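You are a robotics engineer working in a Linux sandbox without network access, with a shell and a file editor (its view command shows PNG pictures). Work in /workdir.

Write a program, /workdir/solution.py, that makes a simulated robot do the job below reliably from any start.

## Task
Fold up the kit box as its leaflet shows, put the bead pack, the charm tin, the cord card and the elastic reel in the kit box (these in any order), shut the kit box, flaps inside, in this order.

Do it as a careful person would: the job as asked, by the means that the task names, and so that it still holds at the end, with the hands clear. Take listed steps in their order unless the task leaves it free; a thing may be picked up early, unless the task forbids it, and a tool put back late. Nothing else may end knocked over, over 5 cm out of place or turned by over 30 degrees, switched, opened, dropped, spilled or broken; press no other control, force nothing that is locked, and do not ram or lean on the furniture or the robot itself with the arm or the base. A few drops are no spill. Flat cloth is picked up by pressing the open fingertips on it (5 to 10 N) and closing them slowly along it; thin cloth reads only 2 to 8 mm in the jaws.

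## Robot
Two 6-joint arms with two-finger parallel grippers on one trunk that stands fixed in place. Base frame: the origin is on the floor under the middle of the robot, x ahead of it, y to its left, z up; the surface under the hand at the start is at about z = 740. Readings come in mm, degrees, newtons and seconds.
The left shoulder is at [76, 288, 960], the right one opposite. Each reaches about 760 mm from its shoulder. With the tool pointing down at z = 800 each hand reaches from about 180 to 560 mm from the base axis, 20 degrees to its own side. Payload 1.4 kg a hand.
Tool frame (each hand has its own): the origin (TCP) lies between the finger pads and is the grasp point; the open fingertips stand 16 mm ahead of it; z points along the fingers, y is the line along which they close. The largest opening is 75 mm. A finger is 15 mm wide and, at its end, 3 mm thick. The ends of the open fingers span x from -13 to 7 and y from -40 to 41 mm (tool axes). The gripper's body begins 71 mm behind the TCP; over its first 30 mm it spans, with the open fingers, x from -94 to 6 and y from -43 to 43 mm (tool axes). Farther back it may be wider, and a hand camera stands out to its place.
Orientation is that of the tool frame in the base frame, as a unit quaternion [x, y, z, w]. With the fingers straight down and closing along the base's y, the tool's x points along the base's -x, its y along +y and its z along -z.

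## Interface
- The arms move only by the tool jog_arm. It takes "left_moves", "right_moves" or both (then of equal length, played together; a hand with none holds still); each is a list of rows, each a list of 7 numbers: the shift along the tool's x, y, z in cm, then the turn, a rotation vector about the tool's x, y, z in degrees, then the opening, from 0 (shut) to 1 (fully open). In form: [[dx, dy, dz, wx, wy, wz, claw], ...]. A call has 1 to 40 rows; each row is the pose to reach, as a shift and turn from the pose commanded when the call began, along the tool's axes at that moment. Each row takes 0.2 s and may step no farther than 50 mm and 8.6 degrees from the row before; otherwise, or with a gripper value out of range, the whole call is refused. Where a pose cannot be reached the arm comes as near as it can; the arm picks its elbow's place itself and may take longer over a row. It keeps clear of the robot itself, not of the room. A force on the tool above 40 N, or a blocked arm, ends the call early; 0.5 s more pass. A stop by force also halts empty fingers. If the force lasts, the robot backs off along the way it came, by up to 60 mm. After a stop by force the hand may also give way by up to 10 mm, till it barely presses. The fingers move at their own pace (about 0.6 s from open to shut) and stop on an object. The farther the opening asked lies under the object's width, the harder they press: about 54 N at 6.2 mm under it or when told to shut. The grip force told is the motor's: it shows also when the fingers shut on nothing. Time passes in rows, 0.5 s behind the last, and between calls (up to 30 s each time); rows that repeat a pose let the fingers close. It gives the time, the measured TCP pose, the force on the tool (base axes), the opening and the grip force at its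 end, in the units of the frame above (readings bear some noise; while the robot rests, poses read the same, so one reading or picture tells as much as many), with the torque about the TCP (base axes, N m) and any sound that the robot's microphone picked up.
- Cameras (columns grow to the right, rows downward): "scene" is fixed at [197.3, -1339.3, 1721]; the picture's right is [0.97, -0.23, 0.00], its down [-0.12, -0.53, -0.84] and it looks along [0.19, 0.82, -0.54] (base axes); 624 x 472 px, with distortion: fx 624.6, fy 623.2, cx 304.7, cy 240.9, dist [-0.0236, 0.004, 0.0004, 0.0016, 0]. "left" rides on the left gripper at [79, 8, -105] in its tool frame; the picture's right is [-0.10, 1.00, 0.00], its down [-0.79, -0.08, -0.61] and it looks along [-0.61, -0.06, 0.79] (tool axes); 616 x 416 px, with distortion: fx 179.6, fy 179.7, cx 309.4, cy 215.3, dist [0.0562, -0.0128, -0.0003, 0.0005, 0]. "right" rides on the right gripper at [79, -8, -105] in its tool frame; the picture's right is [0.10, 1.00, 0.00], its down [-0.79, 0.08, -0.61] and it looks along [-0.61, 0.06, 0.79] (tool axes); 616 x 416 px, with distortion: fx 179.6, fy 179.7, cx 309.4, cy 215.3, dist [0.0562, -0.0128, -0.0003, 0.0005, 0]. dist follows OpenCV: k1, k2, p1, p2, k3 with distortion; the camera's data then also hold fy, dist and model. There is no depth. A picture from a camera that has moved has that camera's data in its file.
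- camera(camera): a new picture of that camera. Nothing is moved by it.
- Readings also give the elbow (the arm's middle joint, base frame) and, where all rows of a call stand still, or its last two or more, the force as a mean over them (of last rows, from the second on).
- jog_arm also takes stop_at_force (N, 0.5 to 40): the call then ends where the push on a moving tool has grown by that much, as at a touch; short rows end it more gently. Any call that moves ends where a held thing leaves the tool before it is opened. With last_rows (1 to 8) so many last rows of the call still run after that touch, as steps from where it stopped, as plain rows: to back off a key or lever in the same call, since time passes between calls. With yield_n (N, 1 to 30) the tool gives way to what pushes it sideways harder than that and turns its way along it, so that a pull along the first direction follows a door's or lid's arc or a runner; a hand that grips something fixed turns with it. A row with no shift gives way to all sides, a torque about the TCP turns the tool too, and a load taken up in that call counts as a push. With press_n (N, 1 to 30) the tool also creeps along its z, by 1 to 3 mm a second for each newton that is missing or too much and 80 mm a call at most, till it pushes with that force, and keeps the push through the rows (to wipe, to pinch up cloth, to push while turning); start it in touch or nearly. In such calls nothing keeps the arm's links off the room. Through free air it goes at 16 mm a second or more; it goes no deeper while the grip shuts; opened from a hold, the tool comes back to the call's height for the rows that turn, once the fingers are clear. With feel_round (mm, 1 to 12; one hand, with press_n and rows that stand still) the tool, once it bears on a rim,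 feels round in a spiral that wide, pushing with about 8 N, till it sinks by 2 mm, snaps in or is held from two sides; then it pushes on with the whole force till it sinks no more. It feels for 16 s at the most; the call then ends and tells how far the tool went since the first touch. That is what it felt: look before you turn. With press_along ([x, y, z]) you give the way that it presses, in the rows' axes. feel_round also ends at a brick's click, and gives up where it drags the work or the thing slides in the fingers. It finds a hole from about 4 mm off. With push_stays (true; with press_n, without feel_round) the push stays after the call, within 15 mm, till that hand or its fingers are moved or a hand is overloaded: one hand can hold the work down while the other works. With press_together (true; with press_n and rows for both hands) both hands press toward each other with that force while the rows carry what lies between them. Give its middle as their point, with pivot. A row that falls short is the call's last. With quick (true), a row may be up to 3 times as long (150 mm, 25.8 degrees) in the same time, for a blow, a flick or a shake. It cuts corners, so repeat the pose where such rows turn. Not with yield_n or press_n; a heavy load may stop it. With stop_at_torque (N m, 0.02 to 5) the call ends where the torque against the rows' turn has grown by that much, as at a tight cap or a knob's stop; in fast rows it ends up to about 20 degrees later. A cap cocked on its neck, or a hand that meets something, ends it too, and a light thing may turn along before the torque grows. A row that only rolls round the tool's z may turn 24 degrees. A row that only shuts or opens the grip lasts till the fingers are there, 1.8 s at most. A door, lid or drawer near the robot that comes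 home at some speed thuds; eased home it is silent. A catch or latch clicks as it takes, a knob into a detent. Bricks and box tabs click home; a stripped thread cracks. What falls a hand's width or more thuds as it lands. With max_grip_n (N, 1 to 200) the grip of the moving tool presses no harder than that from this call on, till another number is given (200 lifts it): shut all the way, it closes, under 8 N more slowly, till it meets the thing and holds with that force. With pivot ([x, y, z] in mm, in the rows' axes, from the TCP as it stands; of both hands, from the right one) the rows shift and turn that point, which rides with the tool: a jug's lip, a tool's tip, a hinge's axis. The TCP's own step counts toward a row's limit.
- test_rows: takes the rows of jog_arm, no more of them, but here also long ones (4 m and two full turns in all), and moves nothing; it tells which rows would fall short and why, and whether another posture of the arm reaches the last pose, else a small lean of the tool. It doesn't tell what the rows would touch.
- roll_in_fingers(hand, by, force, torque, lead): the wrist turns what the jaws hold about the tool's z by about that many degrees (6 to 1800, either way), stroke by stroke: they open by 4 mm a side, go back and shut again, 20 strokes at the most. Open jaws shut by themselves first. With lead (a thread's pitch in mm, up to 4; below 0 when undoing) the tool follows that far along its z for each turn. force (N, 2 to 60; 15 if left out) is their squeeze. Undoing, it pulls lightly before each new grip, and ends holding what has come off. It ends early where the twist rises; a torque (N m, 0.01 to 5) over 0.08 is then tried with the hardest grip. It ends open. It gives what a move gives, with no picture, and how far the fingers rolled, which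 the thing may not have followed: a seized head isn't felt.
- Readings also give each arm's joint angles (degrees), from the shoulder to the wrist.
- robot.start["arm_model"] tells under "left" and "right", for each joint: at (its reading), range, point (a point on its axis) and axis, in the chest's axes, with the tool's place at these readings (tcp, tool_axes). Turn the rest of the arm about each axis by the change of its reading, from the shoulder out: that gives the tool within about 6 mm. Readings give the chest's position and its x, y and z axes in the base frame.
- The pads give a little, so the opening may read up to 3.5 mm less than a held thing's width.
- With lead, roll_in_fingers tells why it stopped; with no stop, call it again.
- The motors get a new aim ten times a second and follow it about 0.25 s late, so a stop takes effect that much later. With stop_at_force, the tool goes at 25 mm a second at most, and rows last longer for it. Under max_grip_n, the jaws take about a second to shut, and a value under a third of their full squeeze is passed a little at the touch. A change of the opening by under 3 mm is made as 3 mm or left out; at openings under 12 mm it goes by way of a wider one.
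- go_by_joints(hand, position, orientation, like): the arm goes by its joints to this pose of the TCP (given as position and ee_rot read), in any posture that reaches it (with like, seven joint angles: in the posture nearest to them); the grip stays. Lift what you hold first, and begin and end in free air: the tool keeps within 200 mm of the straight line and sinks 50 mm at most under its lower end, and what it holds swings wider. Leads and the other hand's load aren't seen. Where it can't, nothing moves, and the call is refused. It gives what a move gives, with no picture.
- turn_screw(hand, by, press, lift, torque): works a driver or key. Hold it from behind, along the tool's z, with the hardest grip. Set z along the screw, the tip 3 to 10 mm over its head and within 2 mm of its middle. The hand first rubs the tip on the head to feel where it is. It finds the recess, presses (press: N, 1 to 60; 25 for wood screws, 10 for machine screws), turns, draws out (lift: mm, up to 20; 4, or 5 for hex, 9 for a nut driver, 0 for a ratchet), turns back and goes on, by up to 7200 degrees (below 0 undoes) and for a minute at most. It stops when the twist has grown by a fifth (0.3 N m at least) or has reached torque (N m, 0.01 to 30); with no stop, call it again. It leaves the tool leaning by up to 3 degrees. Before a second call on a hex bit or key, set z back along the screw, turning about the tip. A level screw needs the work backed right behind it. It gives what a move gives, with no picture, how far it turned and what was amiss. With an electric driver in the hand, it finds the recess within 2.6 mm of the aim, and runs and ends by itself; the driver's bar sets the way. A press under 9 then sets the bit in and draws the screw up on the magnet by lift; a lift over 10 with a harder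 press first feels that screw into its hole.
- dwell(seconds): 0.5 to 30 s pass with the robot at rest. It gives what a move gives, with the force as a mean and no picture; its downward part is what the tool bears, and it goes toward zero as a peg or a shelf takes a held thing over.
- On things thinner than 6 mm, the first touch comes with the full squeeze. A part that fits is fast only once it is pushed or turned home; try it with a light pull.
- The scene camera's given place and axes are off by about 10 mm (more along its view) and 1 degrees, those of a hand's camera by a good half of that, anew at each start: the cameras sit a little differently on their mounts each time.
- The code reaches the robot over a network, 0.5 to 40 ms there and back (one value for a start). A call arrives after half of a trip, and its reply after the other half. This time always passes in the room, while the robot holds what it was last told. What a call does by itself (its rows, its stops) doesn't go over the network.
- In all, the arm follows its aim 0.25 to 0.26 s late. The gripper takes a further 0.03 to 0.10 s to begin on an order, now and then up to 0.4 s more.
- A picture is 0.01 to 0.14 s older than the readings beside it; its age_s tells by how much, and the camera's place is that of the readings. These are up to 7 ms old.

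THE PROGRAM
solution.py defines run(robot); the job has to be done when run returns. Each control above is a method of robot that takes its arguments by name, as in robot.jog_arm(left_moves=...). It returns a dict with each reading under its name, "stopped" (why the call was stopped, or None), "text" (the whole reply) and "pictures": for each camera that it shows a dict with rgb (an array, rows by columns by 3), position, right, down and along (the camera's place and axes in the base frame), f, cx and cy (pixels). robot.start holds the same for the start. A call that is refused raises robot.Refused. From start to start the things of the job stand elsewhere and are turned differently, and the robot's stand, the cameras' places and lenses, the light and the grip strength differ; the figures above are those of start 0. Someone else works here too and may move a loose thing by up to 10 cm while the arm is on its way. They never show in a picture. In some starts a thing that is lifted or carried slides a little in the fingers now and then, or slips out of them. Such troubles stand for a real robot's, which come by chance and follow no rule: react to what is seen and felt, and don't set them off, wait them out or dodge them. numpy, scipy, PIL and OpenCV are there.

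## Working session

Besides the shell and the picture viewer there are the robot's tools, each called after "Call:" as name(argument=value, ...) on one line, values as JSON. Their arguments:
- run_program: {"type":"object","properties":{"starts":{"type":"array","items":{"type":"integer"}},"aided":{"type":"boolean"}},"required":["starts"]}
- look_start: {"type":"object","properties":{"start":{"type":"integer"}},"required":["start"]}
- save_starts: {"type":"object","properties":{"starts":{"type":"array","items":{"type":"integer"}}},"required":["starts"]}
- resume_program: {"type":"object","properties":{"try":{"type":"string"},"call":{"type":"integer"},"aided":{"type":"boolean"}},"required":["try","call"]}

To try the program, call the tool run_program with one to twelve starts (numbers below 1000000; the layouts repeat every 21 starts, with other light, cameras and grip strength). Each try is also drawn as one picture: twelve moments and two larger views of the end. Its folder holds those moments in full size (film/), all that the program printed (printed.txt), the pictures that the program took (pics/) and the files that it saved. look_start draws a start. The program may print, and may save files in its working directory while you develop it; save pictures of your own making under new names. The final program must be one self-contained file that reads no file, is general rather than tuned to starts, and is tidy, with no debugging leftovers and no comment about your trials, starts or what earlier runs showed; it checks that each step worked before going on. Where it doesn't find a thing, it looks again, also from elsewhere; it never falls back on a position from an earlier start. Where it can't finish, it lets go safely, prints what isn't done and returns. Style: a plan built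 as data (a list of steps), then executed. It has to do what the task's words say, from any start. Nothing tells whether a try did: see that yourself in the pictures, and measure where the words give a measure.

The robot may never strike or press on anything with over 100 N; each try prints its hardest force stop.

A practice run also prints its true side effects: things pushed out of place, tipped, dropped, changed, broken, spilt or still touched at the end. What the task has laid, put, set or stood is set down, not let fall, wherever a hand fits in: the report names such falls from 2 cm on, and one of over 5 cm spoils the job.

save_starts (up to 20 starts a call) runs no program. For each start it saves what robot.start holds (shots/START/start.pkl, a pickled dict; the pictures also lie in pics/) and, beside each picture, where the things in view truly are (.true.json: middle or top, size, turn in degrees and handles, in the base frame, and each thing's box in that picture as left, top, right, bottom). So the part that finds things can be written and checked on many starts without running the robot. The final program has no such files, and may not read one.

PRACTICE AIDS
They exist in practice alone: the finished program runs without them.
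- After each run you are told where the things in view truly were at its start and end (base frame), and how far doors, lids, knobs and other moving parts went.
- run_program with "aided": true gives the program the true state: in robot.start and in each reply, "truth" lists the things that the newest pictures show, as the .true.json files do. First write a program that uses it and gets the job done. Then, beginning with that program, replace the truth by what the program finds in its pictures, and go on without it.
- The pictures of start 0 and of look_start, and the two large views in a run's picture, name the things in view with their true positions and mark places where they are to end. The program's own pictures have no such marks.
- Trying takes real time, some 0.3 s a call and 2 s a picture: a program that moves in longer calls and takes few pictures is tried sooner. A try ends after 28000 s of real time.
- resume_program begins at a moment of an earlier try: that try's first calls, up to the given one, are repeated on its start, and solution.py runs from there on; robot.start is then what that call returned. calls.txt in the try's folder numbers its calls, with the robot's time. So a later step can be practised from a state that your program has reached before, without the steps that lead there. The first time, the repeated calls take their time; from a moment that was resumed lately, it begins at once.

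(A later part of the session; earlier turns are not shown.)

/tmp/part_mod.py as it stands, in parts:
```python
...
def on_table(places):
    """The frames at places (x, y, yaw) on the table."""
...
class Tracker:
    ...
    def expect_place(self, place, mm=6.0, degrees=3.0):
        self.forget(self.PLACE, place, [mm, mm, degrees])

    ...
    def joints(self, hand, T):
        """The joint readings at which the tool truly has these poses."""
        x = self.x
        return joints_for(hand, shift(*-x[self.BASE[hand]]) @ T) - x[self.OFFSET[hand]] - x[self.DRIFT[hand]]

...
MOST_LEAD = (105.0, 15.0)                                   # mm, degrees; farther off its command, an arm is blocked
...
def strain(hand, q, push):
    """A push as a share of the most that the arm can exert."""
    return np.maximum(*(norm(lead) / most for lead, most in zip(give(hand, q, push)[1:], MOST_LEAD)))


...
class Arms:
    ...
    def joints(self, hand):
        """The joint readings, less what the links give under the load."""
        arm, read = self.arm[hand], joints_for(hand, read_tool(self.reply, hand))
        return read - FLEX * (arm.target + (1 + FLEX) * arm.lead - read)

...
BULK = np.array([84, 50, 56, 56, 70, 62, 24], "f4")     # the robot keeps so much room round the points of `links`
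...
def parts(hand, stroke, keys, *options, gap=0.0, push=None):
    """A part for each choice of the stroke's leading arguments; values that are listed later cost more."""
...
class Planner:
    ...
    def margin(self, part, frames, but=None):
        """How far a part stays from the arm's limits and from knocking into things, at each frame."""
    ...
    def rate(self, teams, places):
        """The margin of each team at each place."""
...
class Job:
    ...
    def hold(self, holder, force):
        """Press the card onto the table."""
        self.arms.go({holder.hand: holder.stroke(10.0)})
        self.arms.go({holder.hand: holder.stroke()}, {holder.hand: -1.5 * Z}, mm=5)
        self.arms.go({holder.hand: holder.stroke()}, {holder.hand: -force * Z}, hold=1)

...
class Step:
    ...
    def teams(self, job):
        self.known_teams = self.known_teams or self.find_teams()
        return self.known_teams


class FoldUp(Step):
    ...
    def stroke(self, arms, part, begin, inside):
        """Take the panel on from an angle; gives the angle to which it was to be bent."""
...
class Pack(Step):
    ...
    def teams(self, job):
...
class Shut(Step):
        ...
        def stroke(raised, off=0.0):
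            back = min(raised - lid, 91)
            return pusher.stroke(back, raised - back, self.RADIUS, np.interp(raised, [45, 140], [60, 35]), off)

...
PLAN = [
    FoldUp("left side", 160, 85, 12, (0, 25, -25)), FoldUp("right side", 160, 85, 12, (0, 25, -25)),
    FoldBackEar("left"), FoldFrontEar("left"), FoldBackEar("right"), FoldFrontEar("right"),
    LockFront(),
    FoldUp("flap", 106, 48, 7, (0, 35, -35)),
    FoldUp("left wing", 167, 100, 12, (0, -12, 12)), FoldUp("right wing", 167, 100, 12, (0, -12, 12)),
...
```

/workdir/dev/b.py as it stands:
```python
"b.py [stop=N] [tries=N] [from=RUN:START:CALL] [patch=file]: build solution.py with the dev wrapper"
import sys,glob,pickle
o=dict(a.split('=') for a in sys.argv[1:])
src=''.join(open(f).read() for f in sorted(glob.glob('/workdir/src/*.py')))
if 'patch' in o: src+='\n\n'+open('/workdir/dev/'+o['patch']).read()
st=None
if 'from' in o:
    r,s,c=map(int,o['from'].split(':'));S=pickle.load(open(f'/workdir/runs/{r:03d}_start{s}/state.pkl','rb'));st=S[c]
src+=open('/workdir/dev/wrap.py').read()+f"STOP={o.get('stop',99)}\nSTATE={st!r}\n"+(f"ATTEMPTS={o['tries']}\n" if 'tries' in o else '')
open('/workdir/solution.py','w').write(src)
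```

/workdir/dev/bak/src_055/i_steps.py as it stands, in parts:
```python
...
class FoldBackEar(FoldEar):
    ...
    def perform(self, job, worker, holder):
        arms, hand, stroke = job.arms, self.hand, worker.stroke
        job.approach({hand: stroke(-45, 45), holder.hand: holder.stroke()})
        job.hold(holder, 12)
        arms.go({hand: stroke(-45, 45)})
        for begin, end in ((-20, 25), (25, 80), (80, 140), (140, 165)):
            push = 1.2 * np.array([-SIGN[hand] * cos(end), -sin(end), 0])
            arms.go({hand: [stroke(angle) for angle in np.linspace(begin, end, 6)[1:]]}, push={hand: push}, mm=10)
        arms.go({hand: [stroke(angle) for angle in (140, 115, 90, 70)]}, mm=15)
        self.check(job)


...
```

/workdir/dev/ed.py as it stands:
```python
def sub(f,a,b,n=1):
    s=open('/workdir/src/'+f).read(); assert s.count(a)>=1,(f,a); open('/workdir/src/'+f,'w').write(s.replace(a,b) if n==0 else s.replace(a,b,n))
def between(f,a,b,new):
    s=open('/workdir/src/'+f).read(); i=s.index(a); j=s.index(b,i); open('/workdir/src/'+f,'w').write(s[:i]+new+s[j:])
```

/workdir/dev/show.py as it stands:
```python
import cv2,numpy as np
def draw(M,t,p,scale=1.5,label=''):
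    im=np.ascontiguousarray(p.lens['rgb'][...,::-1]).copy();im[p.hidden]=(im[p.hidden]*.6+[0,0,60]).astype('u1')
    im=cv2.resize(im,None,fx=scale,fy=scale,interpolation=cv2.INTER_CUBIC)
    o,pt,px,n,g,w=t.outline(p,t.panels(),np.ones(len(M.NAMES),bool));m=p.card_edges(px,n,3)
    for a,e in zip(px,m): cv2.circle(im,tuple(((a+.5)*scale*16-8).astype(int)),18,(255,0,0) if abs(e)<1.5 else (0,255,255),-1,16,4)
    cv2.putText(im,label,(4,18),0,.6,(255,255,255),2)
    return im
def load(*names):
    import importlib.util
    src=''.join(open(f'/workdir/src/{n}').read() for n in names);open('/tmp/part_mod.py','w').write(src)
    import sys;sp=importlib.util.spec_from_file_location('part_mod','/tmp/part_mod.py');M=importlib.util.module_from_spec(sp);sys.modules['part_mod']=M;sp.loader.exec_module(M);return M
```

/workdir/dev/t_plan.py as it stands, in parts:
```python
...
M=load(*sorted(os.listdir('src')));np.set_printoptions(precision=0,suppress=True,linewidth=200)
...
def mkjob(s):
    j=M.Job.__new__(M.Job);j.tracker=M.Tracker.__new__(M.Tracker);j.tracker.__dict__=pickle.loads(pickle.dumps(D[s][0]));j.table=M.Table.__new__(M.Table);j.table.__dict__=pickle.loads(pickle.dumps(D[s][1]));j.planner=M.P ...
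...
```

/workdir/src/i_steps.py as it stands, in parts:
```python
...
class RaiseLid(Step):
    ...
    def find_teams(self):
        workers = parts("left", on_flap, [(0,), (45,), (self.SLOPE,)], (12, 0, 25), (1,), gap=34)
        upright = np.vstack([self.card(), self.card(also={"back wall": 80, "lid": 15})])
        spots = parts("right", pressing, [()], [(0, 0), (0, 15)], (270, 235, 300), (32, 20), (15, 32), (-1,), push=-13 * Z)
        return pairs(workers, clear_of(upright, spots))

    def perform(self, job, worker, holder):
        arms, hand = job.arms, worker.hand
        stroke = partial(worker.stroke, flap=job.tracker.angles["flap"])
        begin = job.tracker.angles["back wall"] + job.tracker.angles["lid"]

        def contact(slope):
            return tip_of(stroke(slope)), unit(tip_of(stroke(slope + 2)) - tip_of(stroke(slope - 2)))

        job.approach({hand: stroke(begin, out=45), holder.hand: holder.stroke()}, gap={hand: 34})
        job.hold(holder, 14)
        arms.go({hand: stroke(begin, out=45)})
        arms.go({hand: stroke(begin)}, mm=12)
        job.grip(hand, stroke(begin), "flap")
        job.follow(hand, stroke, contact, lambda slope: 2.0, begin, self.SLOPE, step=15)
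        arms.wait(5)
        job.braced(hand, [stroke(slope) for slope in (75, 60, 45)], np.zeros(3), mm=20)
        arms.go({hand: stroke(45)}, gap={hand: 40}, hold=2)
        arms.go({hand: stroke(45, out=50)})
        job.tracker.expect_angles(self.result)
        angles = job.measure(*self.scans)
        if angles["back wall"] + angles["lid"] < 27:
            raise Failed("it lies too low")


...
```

```bash
cd /workdir
cat > /tmp/t.py <<'E'
import sys;sys.path.insert(0,'dev')
from t_plan import *
st=M.PLAN[10]
for s,p in ((14,(416,59,-9)),(19,(421,87,-3)),(5,(365,233,13)),(7,(467,186,1))):
    j=mkjob(s);j.tracker.expect_place(p);F=M.on_table([p]);T=st.teams(j)
    r=j.planner.rate(T,p)[:,0]
    for k in np.argsort(-r)[:3]:
        a,b=T[k];q=j.tracker.joints('right',F[0]@b.poses[0])
        print(s,a.stroke.args,b.stroke.args,'%.1f'%r[k],'%.1f %.1f'%(j.planner.margin(a,F)[0],j.planner.margin(b,F)[0]),'load %.2f'%M.strain('right',q,b.push),q)
E
python3 /tmp/t.py; grep -h -A22 "== 10" runs/069_start9/log.txt | cut -c1-150
```

```text
14 (12, 1) ((0, 0), 270, 32, 15, -1) 1.1 2.0 1.9 load 1.19 [ 38.  45. 103.  -7.  82.  53.]
14 (25, 1) ((0, 0), 270, 32, 15, -1) -1.1 10.2 1.9 load 1.19 [ 38.  45. 103.  -7.  82.  53.]
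14 (12, 1) ((0, 0), 270, 20, 32, -1) -1.3 2.0 -1.2 load 1.26 [ 47.  43. 104.  -7. 107.  56.]
19 (12, 1) ((0, 0), 270, 32, 15, -1) 1.5 3.8 3.8 load 1.12 [39. 50. 93.  0. 77. 49.]
19 (12, 1) ((0, 0), 270, 20, 32, -1) -0.5 3.8 -0.4 load 1.24 [ 48.  46.  97.  -3. 102.  51.]
19 (25, 1) ((0, 0), 270, 32, 15, -1) -1.3 10.2 3.8 load 1.12 [39. 50. 93.  0. 77. 49.]
5 (0, 1) ((0, 0), 270, 32, 15, -1) 2.5 2.6 2.5 load 1.17 [53. 69. 54. 21. 76. 48.]
5 (0, 1) ((0, 15), 270, 32, 15, -1) 0.9 2.6 1.5 load 1.19 [54. 72. 47. 25. 76. 49.]
5 (0, 1) ((0, 0), 300, 20, 32, -1) 0.0 2.6 0.1 load 1.19 [56. 67. 56. 18. 79. 21.]
7 (12, 1) ((0, 0), 270, 32, 15, -1) 2.2 11.0 2.5 load 1.17 [44. 76. 43. 28. 79. 48.]
7 (12, 1) ((0, 15), 270, 32, 15, -1) -0.2 11.0 -0.2 load 1.19 [46. 81. 32. 33. 79. 49.]
7 (12, 1) ((0, 0), 270, 20, 32, -1) -1.0 11.0 -0.9 load 1.25 [ 51.  70.  53.  21. 103.  49.]
== 10 raise the lid @396 585s real 1876s
   slide 458,-11,56 -> 443,34,-4 of 443,34,-4 [('left', 90, 10, 30)]
397 approach/rise L(93,182,104)e(-1,1,1)g75
398 approach/travel L(-98,12,102)e(-1,2,-1)g48 R(-300,-69,151)e(-3,4,1)
   look@399 ok n1 fit144,164 place(457,-11,57) off(1,0,0;-0.5)
400 carry/pinch L(-96,11,18)e(0,1,-1)g48
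401 pinch/grip L(-97,11,17)e(0,1,-2)g2G50
402 make_read/carry L(-9,131,19)e(-1,5,-2)g2G50 box(28,42,1;-60;t0)
403 make_read/carry L(-102,13,17)e(-5,3,-2)g2G50 box(-6,2,0;0;t0)
404 make_read/carry L(-102,13,17)e(-6,3,-2)g24 box(-6,2,0;0;t0)
405 make_read/rise L(-103,15,103)e(-1,2,-1)g24 box(-6,2,0;0;t0)
   look@406 ok n1 fit135,168 place(440,38,-3) off(-2,-2,0;-0.0)
   team@406 [('l', [25, 1]), ('r', [[0, 0], 270, 32, 15, -1])] margin 10
407 approach/travel L(-2,257,103)e(-2,1,-0)g34 R(-1,-1,102)e(-1,-1,-2)
   look@409 ok n2 fit144,192 place(439,38,-3) off(1,0,0;0.1)
410 p1793/hold R(-2,1,11)e(-2,1,-1)
411 p1793/hold R(-3,0,5)e(-3,0,4)F(0,0,-2)
412 p1793/hold R(-2,0,7)e(-2,0,6)F(0,0,-14)
413 p1794 L(-2,256,53)e(-2,0,-2)g34 R(-2,0,7)e(-2,0,6)F(0,0,-14)
414 p1795 L(-4,234,14)e(-4,1,-1)g34 R(-2,0,7)e(-2,0,6)F(0,0,-14)
415 p1796/grip L(-4,231,15)e(-4,-2,-1)g2G50 R(-2,0,7)e(-2,0,6)F(0,0,-14)
416 p1797/follow L(-2,222,55)e(-2,-2,1)F(0,0,2)g2G50 R(-3,1,8)e(-3,1,6)F(0,0,-14) bw=9 lid=7
417 p1797/follow L(-1,204,93)e(-1,-1,-1)F(0,-1,2)g2G50 R(-2,1,7)e(-2,1,6)F(0,0,-14) bw=19 lid=12
```

```bash
cd /workdir && cat > /tmp/e.py <<'E'
import sys;sys.path.insert(0,'dev')
from ed import *
sub('i_steps.py','''        spots = parts("right", pressing, [()], [(0, 0), (0, 15)], (270, 235, 300), (32, 20), (15, 32), (-1,), push=-13 * Z)
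''','''        spots = parts("right", pressing, [()], [(0, 0), (0, 15)], (270, 235, 300), (32, 20), (15, 32), (-1,),
                      push=-10 * Z)
''')
sub('i_steps.py','job.hold(holder, 14)','job.hold(holder, 12)')
E
python3 /tmp/e.py; (python3 dev/t_plan.py 5 7 > /tmp/p1.txt 2>&1 & python3 dev/t_plan.py 14 19 > /tmp/p2.txt 2>&1; wait; cat /tmp/p1.txt /tmp/p2.txt); python3 dev/b.py stop=7 from=69:6:228 tries=1
```

```text
5 ls11 >395,248,-106 rs10 lbe10 >395,143,-76 lfe10 rbe10 rfe10 >365,263,21 lfw9 f10 >500,203,73 lw9 rw9 >350,158,-8 l6 bp10 cc10 ct10 er10 shut10 16s
7 ls11 >437,246,-95 rs8 lbe8 >467,216,-65 lfe8 >437,156,-88 rbe10 rfe10 >527,141,-103 lfw5 >557,156,9 f9 >572,186,76 lw9 rw9 >467,141,-5 l6 bp10 cc8 ct10 er9 shut11 17s
14 >431,44,-32 ls5 >416,44,-84 rs10 lbe11 lfe10 rbe11 rfe10 >461,104,-2 lfw10 f10 lw9 >476,0,65 rw11 >431,44,-17 l5 bp10 cc11 ct11 er10 shut11 19s
19 ls11 >406,42,-85 rs10 lbe11 lfe10 rbe11 rfe10 >481,147,4 lfw10 f10 lw9 >496,72,71 rw11 >361,132,-10 l6 bp10 cc11 ct11 er10 shut11 16s
```

Call:
resume_program(try="069_start6", call=228, aided=true)

```text
start 6: the program ran to its end; ended at 380 s after 30 calls; force stops 0; side effects: none; picture: runs/071_start6/film.png
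truly, at the start (base frame, mm): kit box middle [435.0, 186.0, 741.0], turned -88.0 degrees; bead pack middle [442.0, -32.0, 754.0], turned -121.0 degrees; kit box inside top [436.0, 186.0, 743.0], turned -88.0 degrees; charm tin middle [502.0, -68.0, 754.0], turned -121.0 degrees; cord card middle [566.0, -107.0, 754.0], turned -121.0 degrees; elastic reel middle [630.0, -147.0, 754.0], turned -121.0 degrees; kit box inner wall middle [300.0, 182.0, 741.0], turned to 0.0 degrees (shut 90.0, open 0.0); kit box wall top middle [324.0, 183.0, 741.0], turned to -0.0 degrees (shut 90.0, open 0.0); kit box front wall middle [349.0, 184.0, 741.0], turned to -0.0 degrees (shut 90.0, open 0.0); kit box right front ear middle [350.0, 66.0, 741.0], turned to -0.0 degrees (shut 90.0, open 0.0); kit box left front ear middle [344.0, 302.0, 741.0], turned to -0.0 degrees (shut 90.0, open 0.0); kit box right side middle [438.0, 68.0, 741.0], turned to 0.0 degrees (shut 90.0, open 0.0); kit box left side middle [431.0, 304.0, 741.0], turned to 0.0 degrees (shut 90.0, open 0.0); beige goods board middle [536.0, -89.0, 743.0], turned -121.0 degrees; kit box back wall middle [520.0, 189.0, 741.0], turned to -0.0 degrees (shut 90.0, open 0.0); kit box right back ear middle [523.0, 71.0, 741.0], turned to 0.0 degrees (shut 90.0, open 0.0)
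truly, at the end (base frame, mm): kit box middle [374.0, 164.0, 742.0], turned -24.0 degrees; bead pack middle [442.0, -32.0, 754.0], turned -121.0 degrees; kit box inside top [375.0, 166.0, 743.0], turned -24.0 degrees; charm tin middle [502.0, -68.0, 754.0], turned -121.0 degrees; cord card middle [566.0, -107.0, 754.0], turned -121.0 degrees; elastic reel middle [630.0, -147.0, 754.0], turned -121.0 degrees; kit box wall top middle [350.0, 108.0, 785.0], turned to 83.3 degrees (shut 90.0, open 0.0); kit box inner wall middle [351.0, 112.0, 764.0], turned to 95.6 degrees (shut 90.0, open 0.0); kit box front wall middle [348.0, 105.0, 763.0], turned to 89.3 degrees (shut 90.0, open 0.0); kit box right side middle [463.0, 125.0, 763.0], turned to 90.1 degrees (shut 90.0, open 0.0); kit box right back ear middle [465.0, 191.0, 763.0], turned to 88.7 degrees (shut 90.0, open 0.0); kit box left side middle [286.0, 203.0, 763.0], turned to 88.7 degrees (shut 90.0, open 0.0); kit box back wall middle [409.0, 243.0, 742.0], turned to -0.0 degrees (shut 90.0, open 0.0); kit box left back ear middle [333.0, 250.0, 763.0], turned to 87.9 degrees (shut 90.0, open 0.0); kit box right lid wing middle [541.0, 275.0, 742.0], turned to 0.8 degrees (shut 90.0, open 0.0); kit box lid middle [442.0, 316.0, 742.0], turned to 0.1 degrees (shut 90.0, open 0.0)
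truly, parts that move: kit box inner wall turns from 90 (shut) to 0 (open) degrees: 0 at the start, 0 to 107.7 on the way, 95.6 at the end; kit box wall top turns from 90 (shut) to 0 (open) degrees: -0 at the start, -0 to 95.7 on the way, 83.3 at the end; kit box front wall turns from 90 (shut) to 0 (open) degrees: -0 at the start, -0 to 90.8 on the way, 89.3 at the end; kit box right front ear turns from 90 (shut) to 0 (open) degrees: -0 at the start, -14.9 to 167 on the way, 89.5 at the end; kit box left front ear turns from 90 (shut) to 0 (open) degrees: -0 at the start, -13.5 to 165.1 on the way, 89.5 at the end; kit box right side turns from 90 (shut) to 0 (open) degrees: 0 at the start, 0 to 141.4 on the way, 90.1 at the end; kit box left side turns from 90 (shut) to 0 (open) degrees: 0 at the start, 0 to 140.8 on the way, 88.7 at the end; kit box back wall turns from 90 (shut) to 0 (open) degrees: -0 at the start, -0.2 to 1 on the way, -0 at the end
```

```bash
cd /workdir && cat > dev/w.sh <<'E'
#!/bin/bash
# w.sh RUN START FROM TO: log between two calls, holder left out
sed -n "/^${3:-[0-9]*} /,/^${4:-zzz} /p" $(printf "/workdir/runs/%03d_start%s/log.txt" $1 $2) | sed -E 's/ [LR]\([^)]*\)e\([^)]*\)F\([^)]*\)g2G[456].//; s/-0([,)])/0\1/g; s/ p[0-9]+\// /; s/ roll\/follow/ f/' | cut -c1-${5:-140}
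E
chmod +x dev/w.sh; dev/w.sh 71 6
```

```text
   team@228 [('r', [1, 10, 12]), ('l', ['right', 90, 15, 42])] margin 7
229 approach/rise L(98,28,117)e(0,0,-2)g64 R(33,-62,115)e(-2,-1,-4)
230 approach/travel L(96,15,118)e(0,0,-1)g48 R(13,-138,119)e(0,-2,1)
   look@232 ok n2 fit35,58 place(378,162,-24) off(0,1,0;0.3)
233 pinch L(95,16,19)e(-2,1,0)g48
234 pinch/grip L(96,15,18)e(-1,0,-1)g2G58 RS=90
235 p1801
236 take_up R(22,-125,104)e(-2,-2,-3)g58
237 take_up R(10,-76,41)e(-1,-1,-2)g58
238 take_up R(10,-42,42)e(-1,4,1)F(0,3,0)g43 wt=58 fw=89 rfe=90 lfe=94
239 f R(11,-53,24)e(-1,-7,-10)F(0,-1,-6)g40 iw=57 wt=79 fw=87 lfe=89 LS=88
240 f R(13,-60,19)e(0,-9,-1)F(0,-4,-4)g30G2 iw=68 wt=92 fw=89
241 draw_in R(12,-50,4)e(2,3,-1)F(0,0,-4)g32 iw=59 wt=90 box(-1,-3,-1;-0;t0)
242 draw_in R(12,-58,5)e(2,3,-1)g8G53 iw=108 wt=73
243 draw_in R(11,-61,5)e(1,0,-1)g17 iw=102 wt=77
244 draw_in R(11,-61,18)e(1,0,-1)g17
245 draw_in R(11,-58,21)e(1,3,2)g9G12
246 draw_in R(11,-57,8)e(1,4,4)F(0,0,-21)g9G10 iw=97 wt=84 !! heard: click, click
247 draw_in R(11,-56,7)e(1,5,3)F(0,0,-12)g8G58
248 draw_in R(11,-66,6)e(1,-5,0)g29
249 draw_in R(13,-61,61)e(3,0,-1)g29
250 press_hom R(13,-57,61)e(3,3,3)
251 press_hom R(12,-62,49)e(2,-2,-1)
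252 press_hom R(12,-61,48)e(2,-1,2)F(0,0,-2)
253 press_hom R(13,-61,49)e(3,-1,3)F(0,0,-6)
254 ease L(97,15,20)e(0,-1,0)g2G58 R(14,-61,51)e(1,0,2) box(2,-1,1;-0;t0)
255 p1810 L(98,14,21)e(2,-2,1)g24 box(3,-1,0;-0;t0)
256 measure/rise L(96,15,100)e(-3,1,-2)g24 R(15,-63,94)e(0,-4,-8) box(3,-1,0;-0;t0)
   look@258 ok n2 fit143,171 place(384,165,-23) off(2,-3,0;-0.6)
== 7 fold up the flap @258 380s real 159s
== end @258 380s real 159s {'iw': 95.6, 'wt': 83.3, 'fw': 89.3, 'rfe': 89.5, 'lfe': 89.5, 'RS': 90.1, 'LS': 88.7, 'bw': -0.0, 'rbe': 88.7, '
```

```bash
cd /workdir; sed -n '/== 11/,/== 15/p' runs/069_start9/log.txt | sed -E 's/-0([,)])/0\1/g; s/ p[0-9]+\// /' | cut -c1-120 | sed -n '1,24p;62,125p'; cat src/e_scene.py
```

```text
== 11 put the bead pack in the box @428 639s real 2074s
   team@428 [('r', [180, 21])] margin 11
429 take/travel L(-107,260,147)e(-2,0,0)g40 R(45,-264,91)e(-3,2,-3)g75
   spot bead pack 471,-235,81 true 475,-230,-98
431 take R(53,-265,50)e(0,2,-2)g75
   spot bead pack 472,-234,81 true 475,-230,-98
433 take R(52,-265,28)e(-2,1,-2)g54
434 take R(52,-265,7)e(-2,0,-3)g54
435 take R(51,-265,6)e(-3,0,-4)g30G13
436 take R(53,-265,67)e(-1,0,0)g30G13
437 travel R(-43,-22,66)e(-1,0,-1)g30G13
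   look@438 ok n1 fit141,249 place(433,34,-4) off(3,0,0;0.1)
439 p1891 R(-42,-23,53)e(0,-1,-2)g30G13
440 p1892 R(-44,-23,11)e(-2,-1,0)g30G13
441 p1893 R(-45,-25,5)e(-3,-3,-1)F(0,0,-2)g30G14
442 p1896 R(-45,-25,5)e(0,0,0)g38
443 rise R(-46,-28,99)e(0,-3,-1)g39
== 12 put the cord card in the box @443 663s real 2142s
   team@443 [('r', [270, 21])] margin 10
444 take/travel L(-106,261,147)e(-2,0,-1)g40 R(192,-279,92)e(0,-3,-3)g74 lid=0
   spot cord card 609,-254,82 true 616,-250,-98
446 take R(195,-277,48)e(-1,-1,-3)g74
   spot cord card 605,-254,82 true 616,-250,-98
448 take R(191,-277,26)e(-1,-2,-3)g74
482 take R(260,-279,5)e(-2,-1,-5)
   FAILED it is not between the fingers
483 let_go L(-111,265,147)e(-2,0,0)g75 R(258,-280,1)e(-2,0,-4)
484 let_go/rise L(-113,266,193)e(-2,0,0)g75 R(255,-281,190)e(-3,-1,-4)
485 let_go/get_in_st
486 let_go/get_in_st
487 measure/rise R(254,-283,190)e(-1,-2,-4)
   look@489 ok n2 fit0,0 place(433,33,-4) off(2,-3,0;-0.1)
490 view/rise R(255,-287,193)e(0,-1,0)
491 view/travel L(-69,192,241)e(-2,-1,-2)g75 R(-58,-208,244)e(0,0,1)g75
   spot elastic reel None true 703,-273,-128
494 view/travel L(25,159,192)e(-1,0,-1)g75 R(11,-73,201)e(-1,-1,-2)g75
   spot elastic reel 700,-265,0 true 703,-273,-128
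   team@496 [('r', [270, 38])] margin 4
497 take/travel L(-104,262,147)e(-1,0,-1)g75 R(286,-278,96)e(-4,-1,1)g75
   spot elastic reel 700,-277,0 true 703,-273,-128
499 take R(293,-290,53)e(1,-1,1)g75
   spot elastic reel 698,-277,0 true 703,-273,-128
501 take R(289,-292,26)e(0,-2,-4)g70
502 take R(289,-291,8)e(-1,-2,-1)g70
503 take R(287,-291,1)e(-2,-2,-8)g45G14
504 take R(288,-292,67)e(-2,-2,-1)g45G14
505 travel R(41,30,64)e(-1,-1,-3)g45G14
   look@506 ok n1 fit53,85 place(435,32,-4) off(-2,0,0;0.0)
507 p1891 R(42,31,55)e(0,0,0)g45G14
508 p1892 R(41,36,12)e(-1,5,0)g45G14 bw=35 rbe=83 box(7,6,0;1;t0)
509 p1893 R(38,31,3)e(-4,0,-3)F(0,0,-2)g45G14 box(7,6,0;1;t0)
510 p1896 R(38,32,3)e(0,1,0)g54 box(6,6,0;1;t0)
511 rise R(39,31,98)e(1,-1,-2)g54 box(6,6,0;1;t0)
== 15 shut the box @511 753s real 2369s
# ---------------------------------------------------------------- the table and the goods

LEAFLET_HEIGHT = 320.0


@dataclass
class Thing:
    """A flat block, or a disc if it is as long as it is wide."""
    length: float
    width: float
    height: float
    coloured: float         # the length of the part that has its colour
    colour: object = None   # tells its pixels by their tint
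    slot: tuple = None      # its place in the box

    @property
    def round(self):
        return self.length == self.width

    def distance(self, points, place, length):
        """How far points lie outside its outline."""
        local = (points[..., :2] - place[:2]) @ turn(Z, place[2])[:2, :2]
        if self.round:
            return norm(local) - self.width / 2
        beyond = abs(local) - (length / 2, self.width / 2)
        return norm(np.maximum(beyond, 0)) + np.minimum(beyond.max(-1), 0)

    def match(self, votes, points, yaws):
        """The place at which its outline best parts high votes within from low ones without, and how well."""
        cell = points[1, 0, 0] - points[0, 0, 0]
        count = int((np.hypot(self.length, self.width) / 2 + 10) / cell)
        across, scores = cell * np.arange(-count, count + 1), []
        for yaw in yaws:
            beyond = self.distance(grid(across, across), (0, 0, yaw), self.coloured).reshape(len(across), -1)
            inside = np.clip(0.5 - beyond / cell, 0, 1)
            around = (1 - inside) * (beyond < 9)
            stencil = (inside / inside.sum() - around / around.sum()) / 2
            scores.append(cv2.filter2D(votes, -1, stencil, borderType=cv2.BORDER_CONSTANT))
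        score = np.max(scores)
        k, i, j = np.median(np.argwhere(np.array(scores) >= score - 0.004), 0).round().astype(int)
        return np.array([*points[i, j, :2], yaws[k]]), score


BOARD = Thing(290, 100, 6, 290)
GOODS = {
    "bead pack": Thing(58, 30, 17, 56, lambda r, b: (r > 0.08) & (b > 0.03) & (abs(b - r + 0.01) < 0.1), (-42, -22)),
    "cord card": Thing(62, 32, 17, 46, lambda r, b: (r > 0.3) & (b < -0.08) & (r + b > 0.12), (42, -22)),
    "charm tin": Thing(43, 43, 17, 43, lambda r, b: (abs(r + 0.045) < 0.08) & (abs(b - 0.05) < 0.1), (-42, 29)),
    "elastic reel": Thing(46, 46, 16, 46, lambda r, b: (b > 0.28) & (b > r + 0.1), (42, 28)),
}


def patch(low, high, cell, height=0.0):
    """A grid of points at a height over the table."""
    xs, ys = (np.arange(a, b, cell) for a, b in zip(low, high))
    return grid(xs, ys, [TABLE + height]).reshape(len(xs), len(ys), 3)


def from_above(tracker, pictures, masks, points, heights=(0.0,)):
    """Votes from -1 to 1 on whether masks show over points at all these heights; 0 where nothing is seen."""
    total, count = 0.0, 1e-9
    for picture, mask in zip(pictures, masks):
        camera, layer = tracker.camera(picture), np.where(tracker.own_gripper(picture), np.nan, 2.0 * mask - 1)
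        values = np.min([picture.sample(layer, picture.project(camera, points + z * Z), np.nan, 1) for z in heights], 0)
        weights = np.isfinite(values) * (200 / norm(points - camera[:3, 3])) ** 3
        total, count = total + weights * np.nan_to_num(values), count + weights
    return total / count * (count > 0.02)


def find_good(tracker, pictures, good, low, high, foot):
    """The place (x, y, yaw) of a good that stands at a height within a rectangle, or None."""
    masks = [opened(good.colour(p.red, p.blue) & ~tracker.own_gripper(p), 3) for p in pictures]
    masks, yaws = [~opened(~mask, 15) for mask in masks], np.arange(0, 180, 15.0)
    for cell in (2.0, 1.0):
        points = patch(low, high, cell, foot)
        votes = from_above(tracker, pictures, masks, points, (3.0, good.height))
        place, score = good.match(votes, points, [0.0] if good.round else yaws)
        low, high, yaws = place[:2] - 50, place[:2] + 50, place[2] + np.arange(-14, 15, 2.0)
    return place if score > 0.42 else None


class Table:
    """The mat, and how far points stay from what lies on it and stands round it."""

    def __init__(self, tracker, pictures):
        points = patch((100, -600), (1000, 800), 4.0)
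        local = apply(inverse(tracker.box()), points)
        blank = grown(np.any([panel.covers(local) for panel in PANELS.values()], 0), 7)
        votes = from_above(tracker, pictures, [p.mat for p in pictures], points)
        mat = opened(votes > 0, 3)
        parts = ndimage.label(mat | blank)[0]
        mat &= parts == parts[blank].max()
        xs, ys = points[mat.sum(1) > 20, 0, 0], points[0, mat.sum(0) > 12, 1]
        self.low, self.high = np.array([xs[0], ys[0]]), np.array([xs[-1], ys[-1]])
        inside = ((points[..., :2] > self.low) & (points[..., :2] < self.high)).all(-1)
        self.board = BOARD.match(np.where(inside & ~blank, -votes, -1.0), points, np.arange(0, 180, 3.0))[0]
        self.goods = {}

    def foot(self, place):
        """How high over the table a good stands at a place."""
        return BOARD.height * (BOARD.distance(place, self.board, BOARD.length) < 0)

    def from_edge(self, points):
        """How far points lie within the table's near and right edges."""
        return (points[..., :2] - self.low).min(-1) + 15

    def room(self, points, but=None):
        """The distance of points from the leaflet and the tools behind the mat, and from the goods.

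        The board counts too, unless a good is left out in order to take it.
        """
        solids = [((self.high + (-30, 70) - points[..., :2]).min(-1), LEAFLET_HEIGHT)]
        solids += [(GOODS[name].distance(points, place, GOODS[name].length), self.foot(place) + GOODS[name].height)
                   for name, place in self.goods.items() if name != but]
        if not but:
            solids.append((BOARD.distance(points, self.board, BOARD.length), BOARD.height))
        aside = np.array([solid[0] for solid in solids])
        above = np.array([points[..., 2] - TABLE - solid[1] for solid in solids])
        return np.where((aside > 0) & (above > 0), np.hypot(aside, above), np.maximum(aside, above)).min(0)
```

```bash
cd /workdir && sed -n '/^448 /,/^482 /p' runs/069_start9/log.txt | sed -E 's/-0([,)])/0\1/g; s/ p[0-9]+\// /' | cut -c1-120; grep -m8 spot runs/069_start9/log.txt; ls runs/069_start9/pics | grep -E "^(4[67]|50)"
```

```text
448 take R(191,-277,26)e(-1,-2,-3)g74
449 take R(191,-278,10)e(-1,-2,1)g74
450 take R(190,-277,4)e(-2,-2,-6)g62G14
451 take R(191,-278,63)e(-1,-2,-4)g62G14
452 travel R(40,-24,64)e(-2,-2,-4)g62G14
   look@453 ok n1 fit95,171 place(434,30,-4) off(-1,3,0;0.7)
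454 p1891 R(40,-23,56)e(-2,-1,0)g62G15
455 p1892 R(40,-23,10)e(-2,-1,-2)g62G15
456 p1893 R(38,-26,3)e(-4,-4,-3)F(0,0,-2)g62G14
457 p1896 R(38,-25,2)e(0,1,-1)g70
458 rise R(37,-27,98)e(-1,-2,-2)g70
== 13 put the charm tin in the box @458 684s real 2198s
   team@458 [('r', [270, 21])] margin 11
459 take/rise R(38,-27,101)e(1,0,1)g70
460 take/travel L(-107,266,147)e(-3,0,-1)g40 R(116,-268,93)e(-2,-1,-2)g74
   spot charm tin 540,-245,0 true 539,-243,-99
462 take R(124,-267,52)e(1,0,0)g74
   spot charm tin 541,-247,0 true 539,-243,-99
464 take R(124,-268,29)e(-1,1,-1)g67
465 take R(124,-268,10)e(-1,1,0)g67
466 take R(122,-269,5)e(-3,0,-5)g42G13
467 take R(123,-269,67)e(-2,1,-1)g42G15
468 travel R(-43,32,66)e(-1,3,-2)g42G14
   look@469 ok n1 fit68,104 place(434,30,-4) off(0,0,0;0.5)
470 p1891 R(-42,32,58)e(0,3,3)g42G13
471 p1892 R(-45,29,10)e(-3,0,-2)g42G14
472 p1893 R(-46,28,7)e(-4,-1,0)F(0,0,-2)g42G14
473 p1896 R(-48,27,5)e(-2,-2,-1)g51
474 rise R(-49,26,98)e(-2,-1,-2)g51
== 14 put the elastic reel in the box @474 704s real 2253s
   team@474 [('r', [270, 38])] margin 10
475 take/rise R(-49,27,101)e(0,1,1)g51
476 take/travel L(-109,265,147)e(-3,0,0)g40 R(266,-277,93)e(-2,-1,-2)g74
   spot elastic reel 675,-267,0 true 685,-268,-99
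478 take R(264,-279,52)e(-1,0,0)g74
   spot elastic reel 672,-266,0 true 685,-268,-99
480 take R(262,-279,29)e(0,-1,0)g70
481 take R(262,-279,9)e(0,-1,0)g70
482 take R(260,-279,5)e(-2,-1,-5)
   spot bead pack 465,-234,81 true 468,-234,-98
   spot cord card 605,-255,80 true 612,-255,-98
   spot charm tin 535,-244,0 true 537,-244,-98
   spot elastic reel 678,-264,0 true 686,-265,-98
   spot bead pack 471,-235,81 true 475,-230,-98
   spot bead pack 472,-234,81 true 475,-230,-98
   spot cord card 609,-254,82 true 616,-250,-98
   spot cord card 605,-254,82 true 616,-250,-98
472_left.json
472_left.png
473_right.json
473_right.png
475_right.json
475_right.png
477_right.json
477_right.png
507_right.json
507_right.png
509_right.json
509_right.png
```

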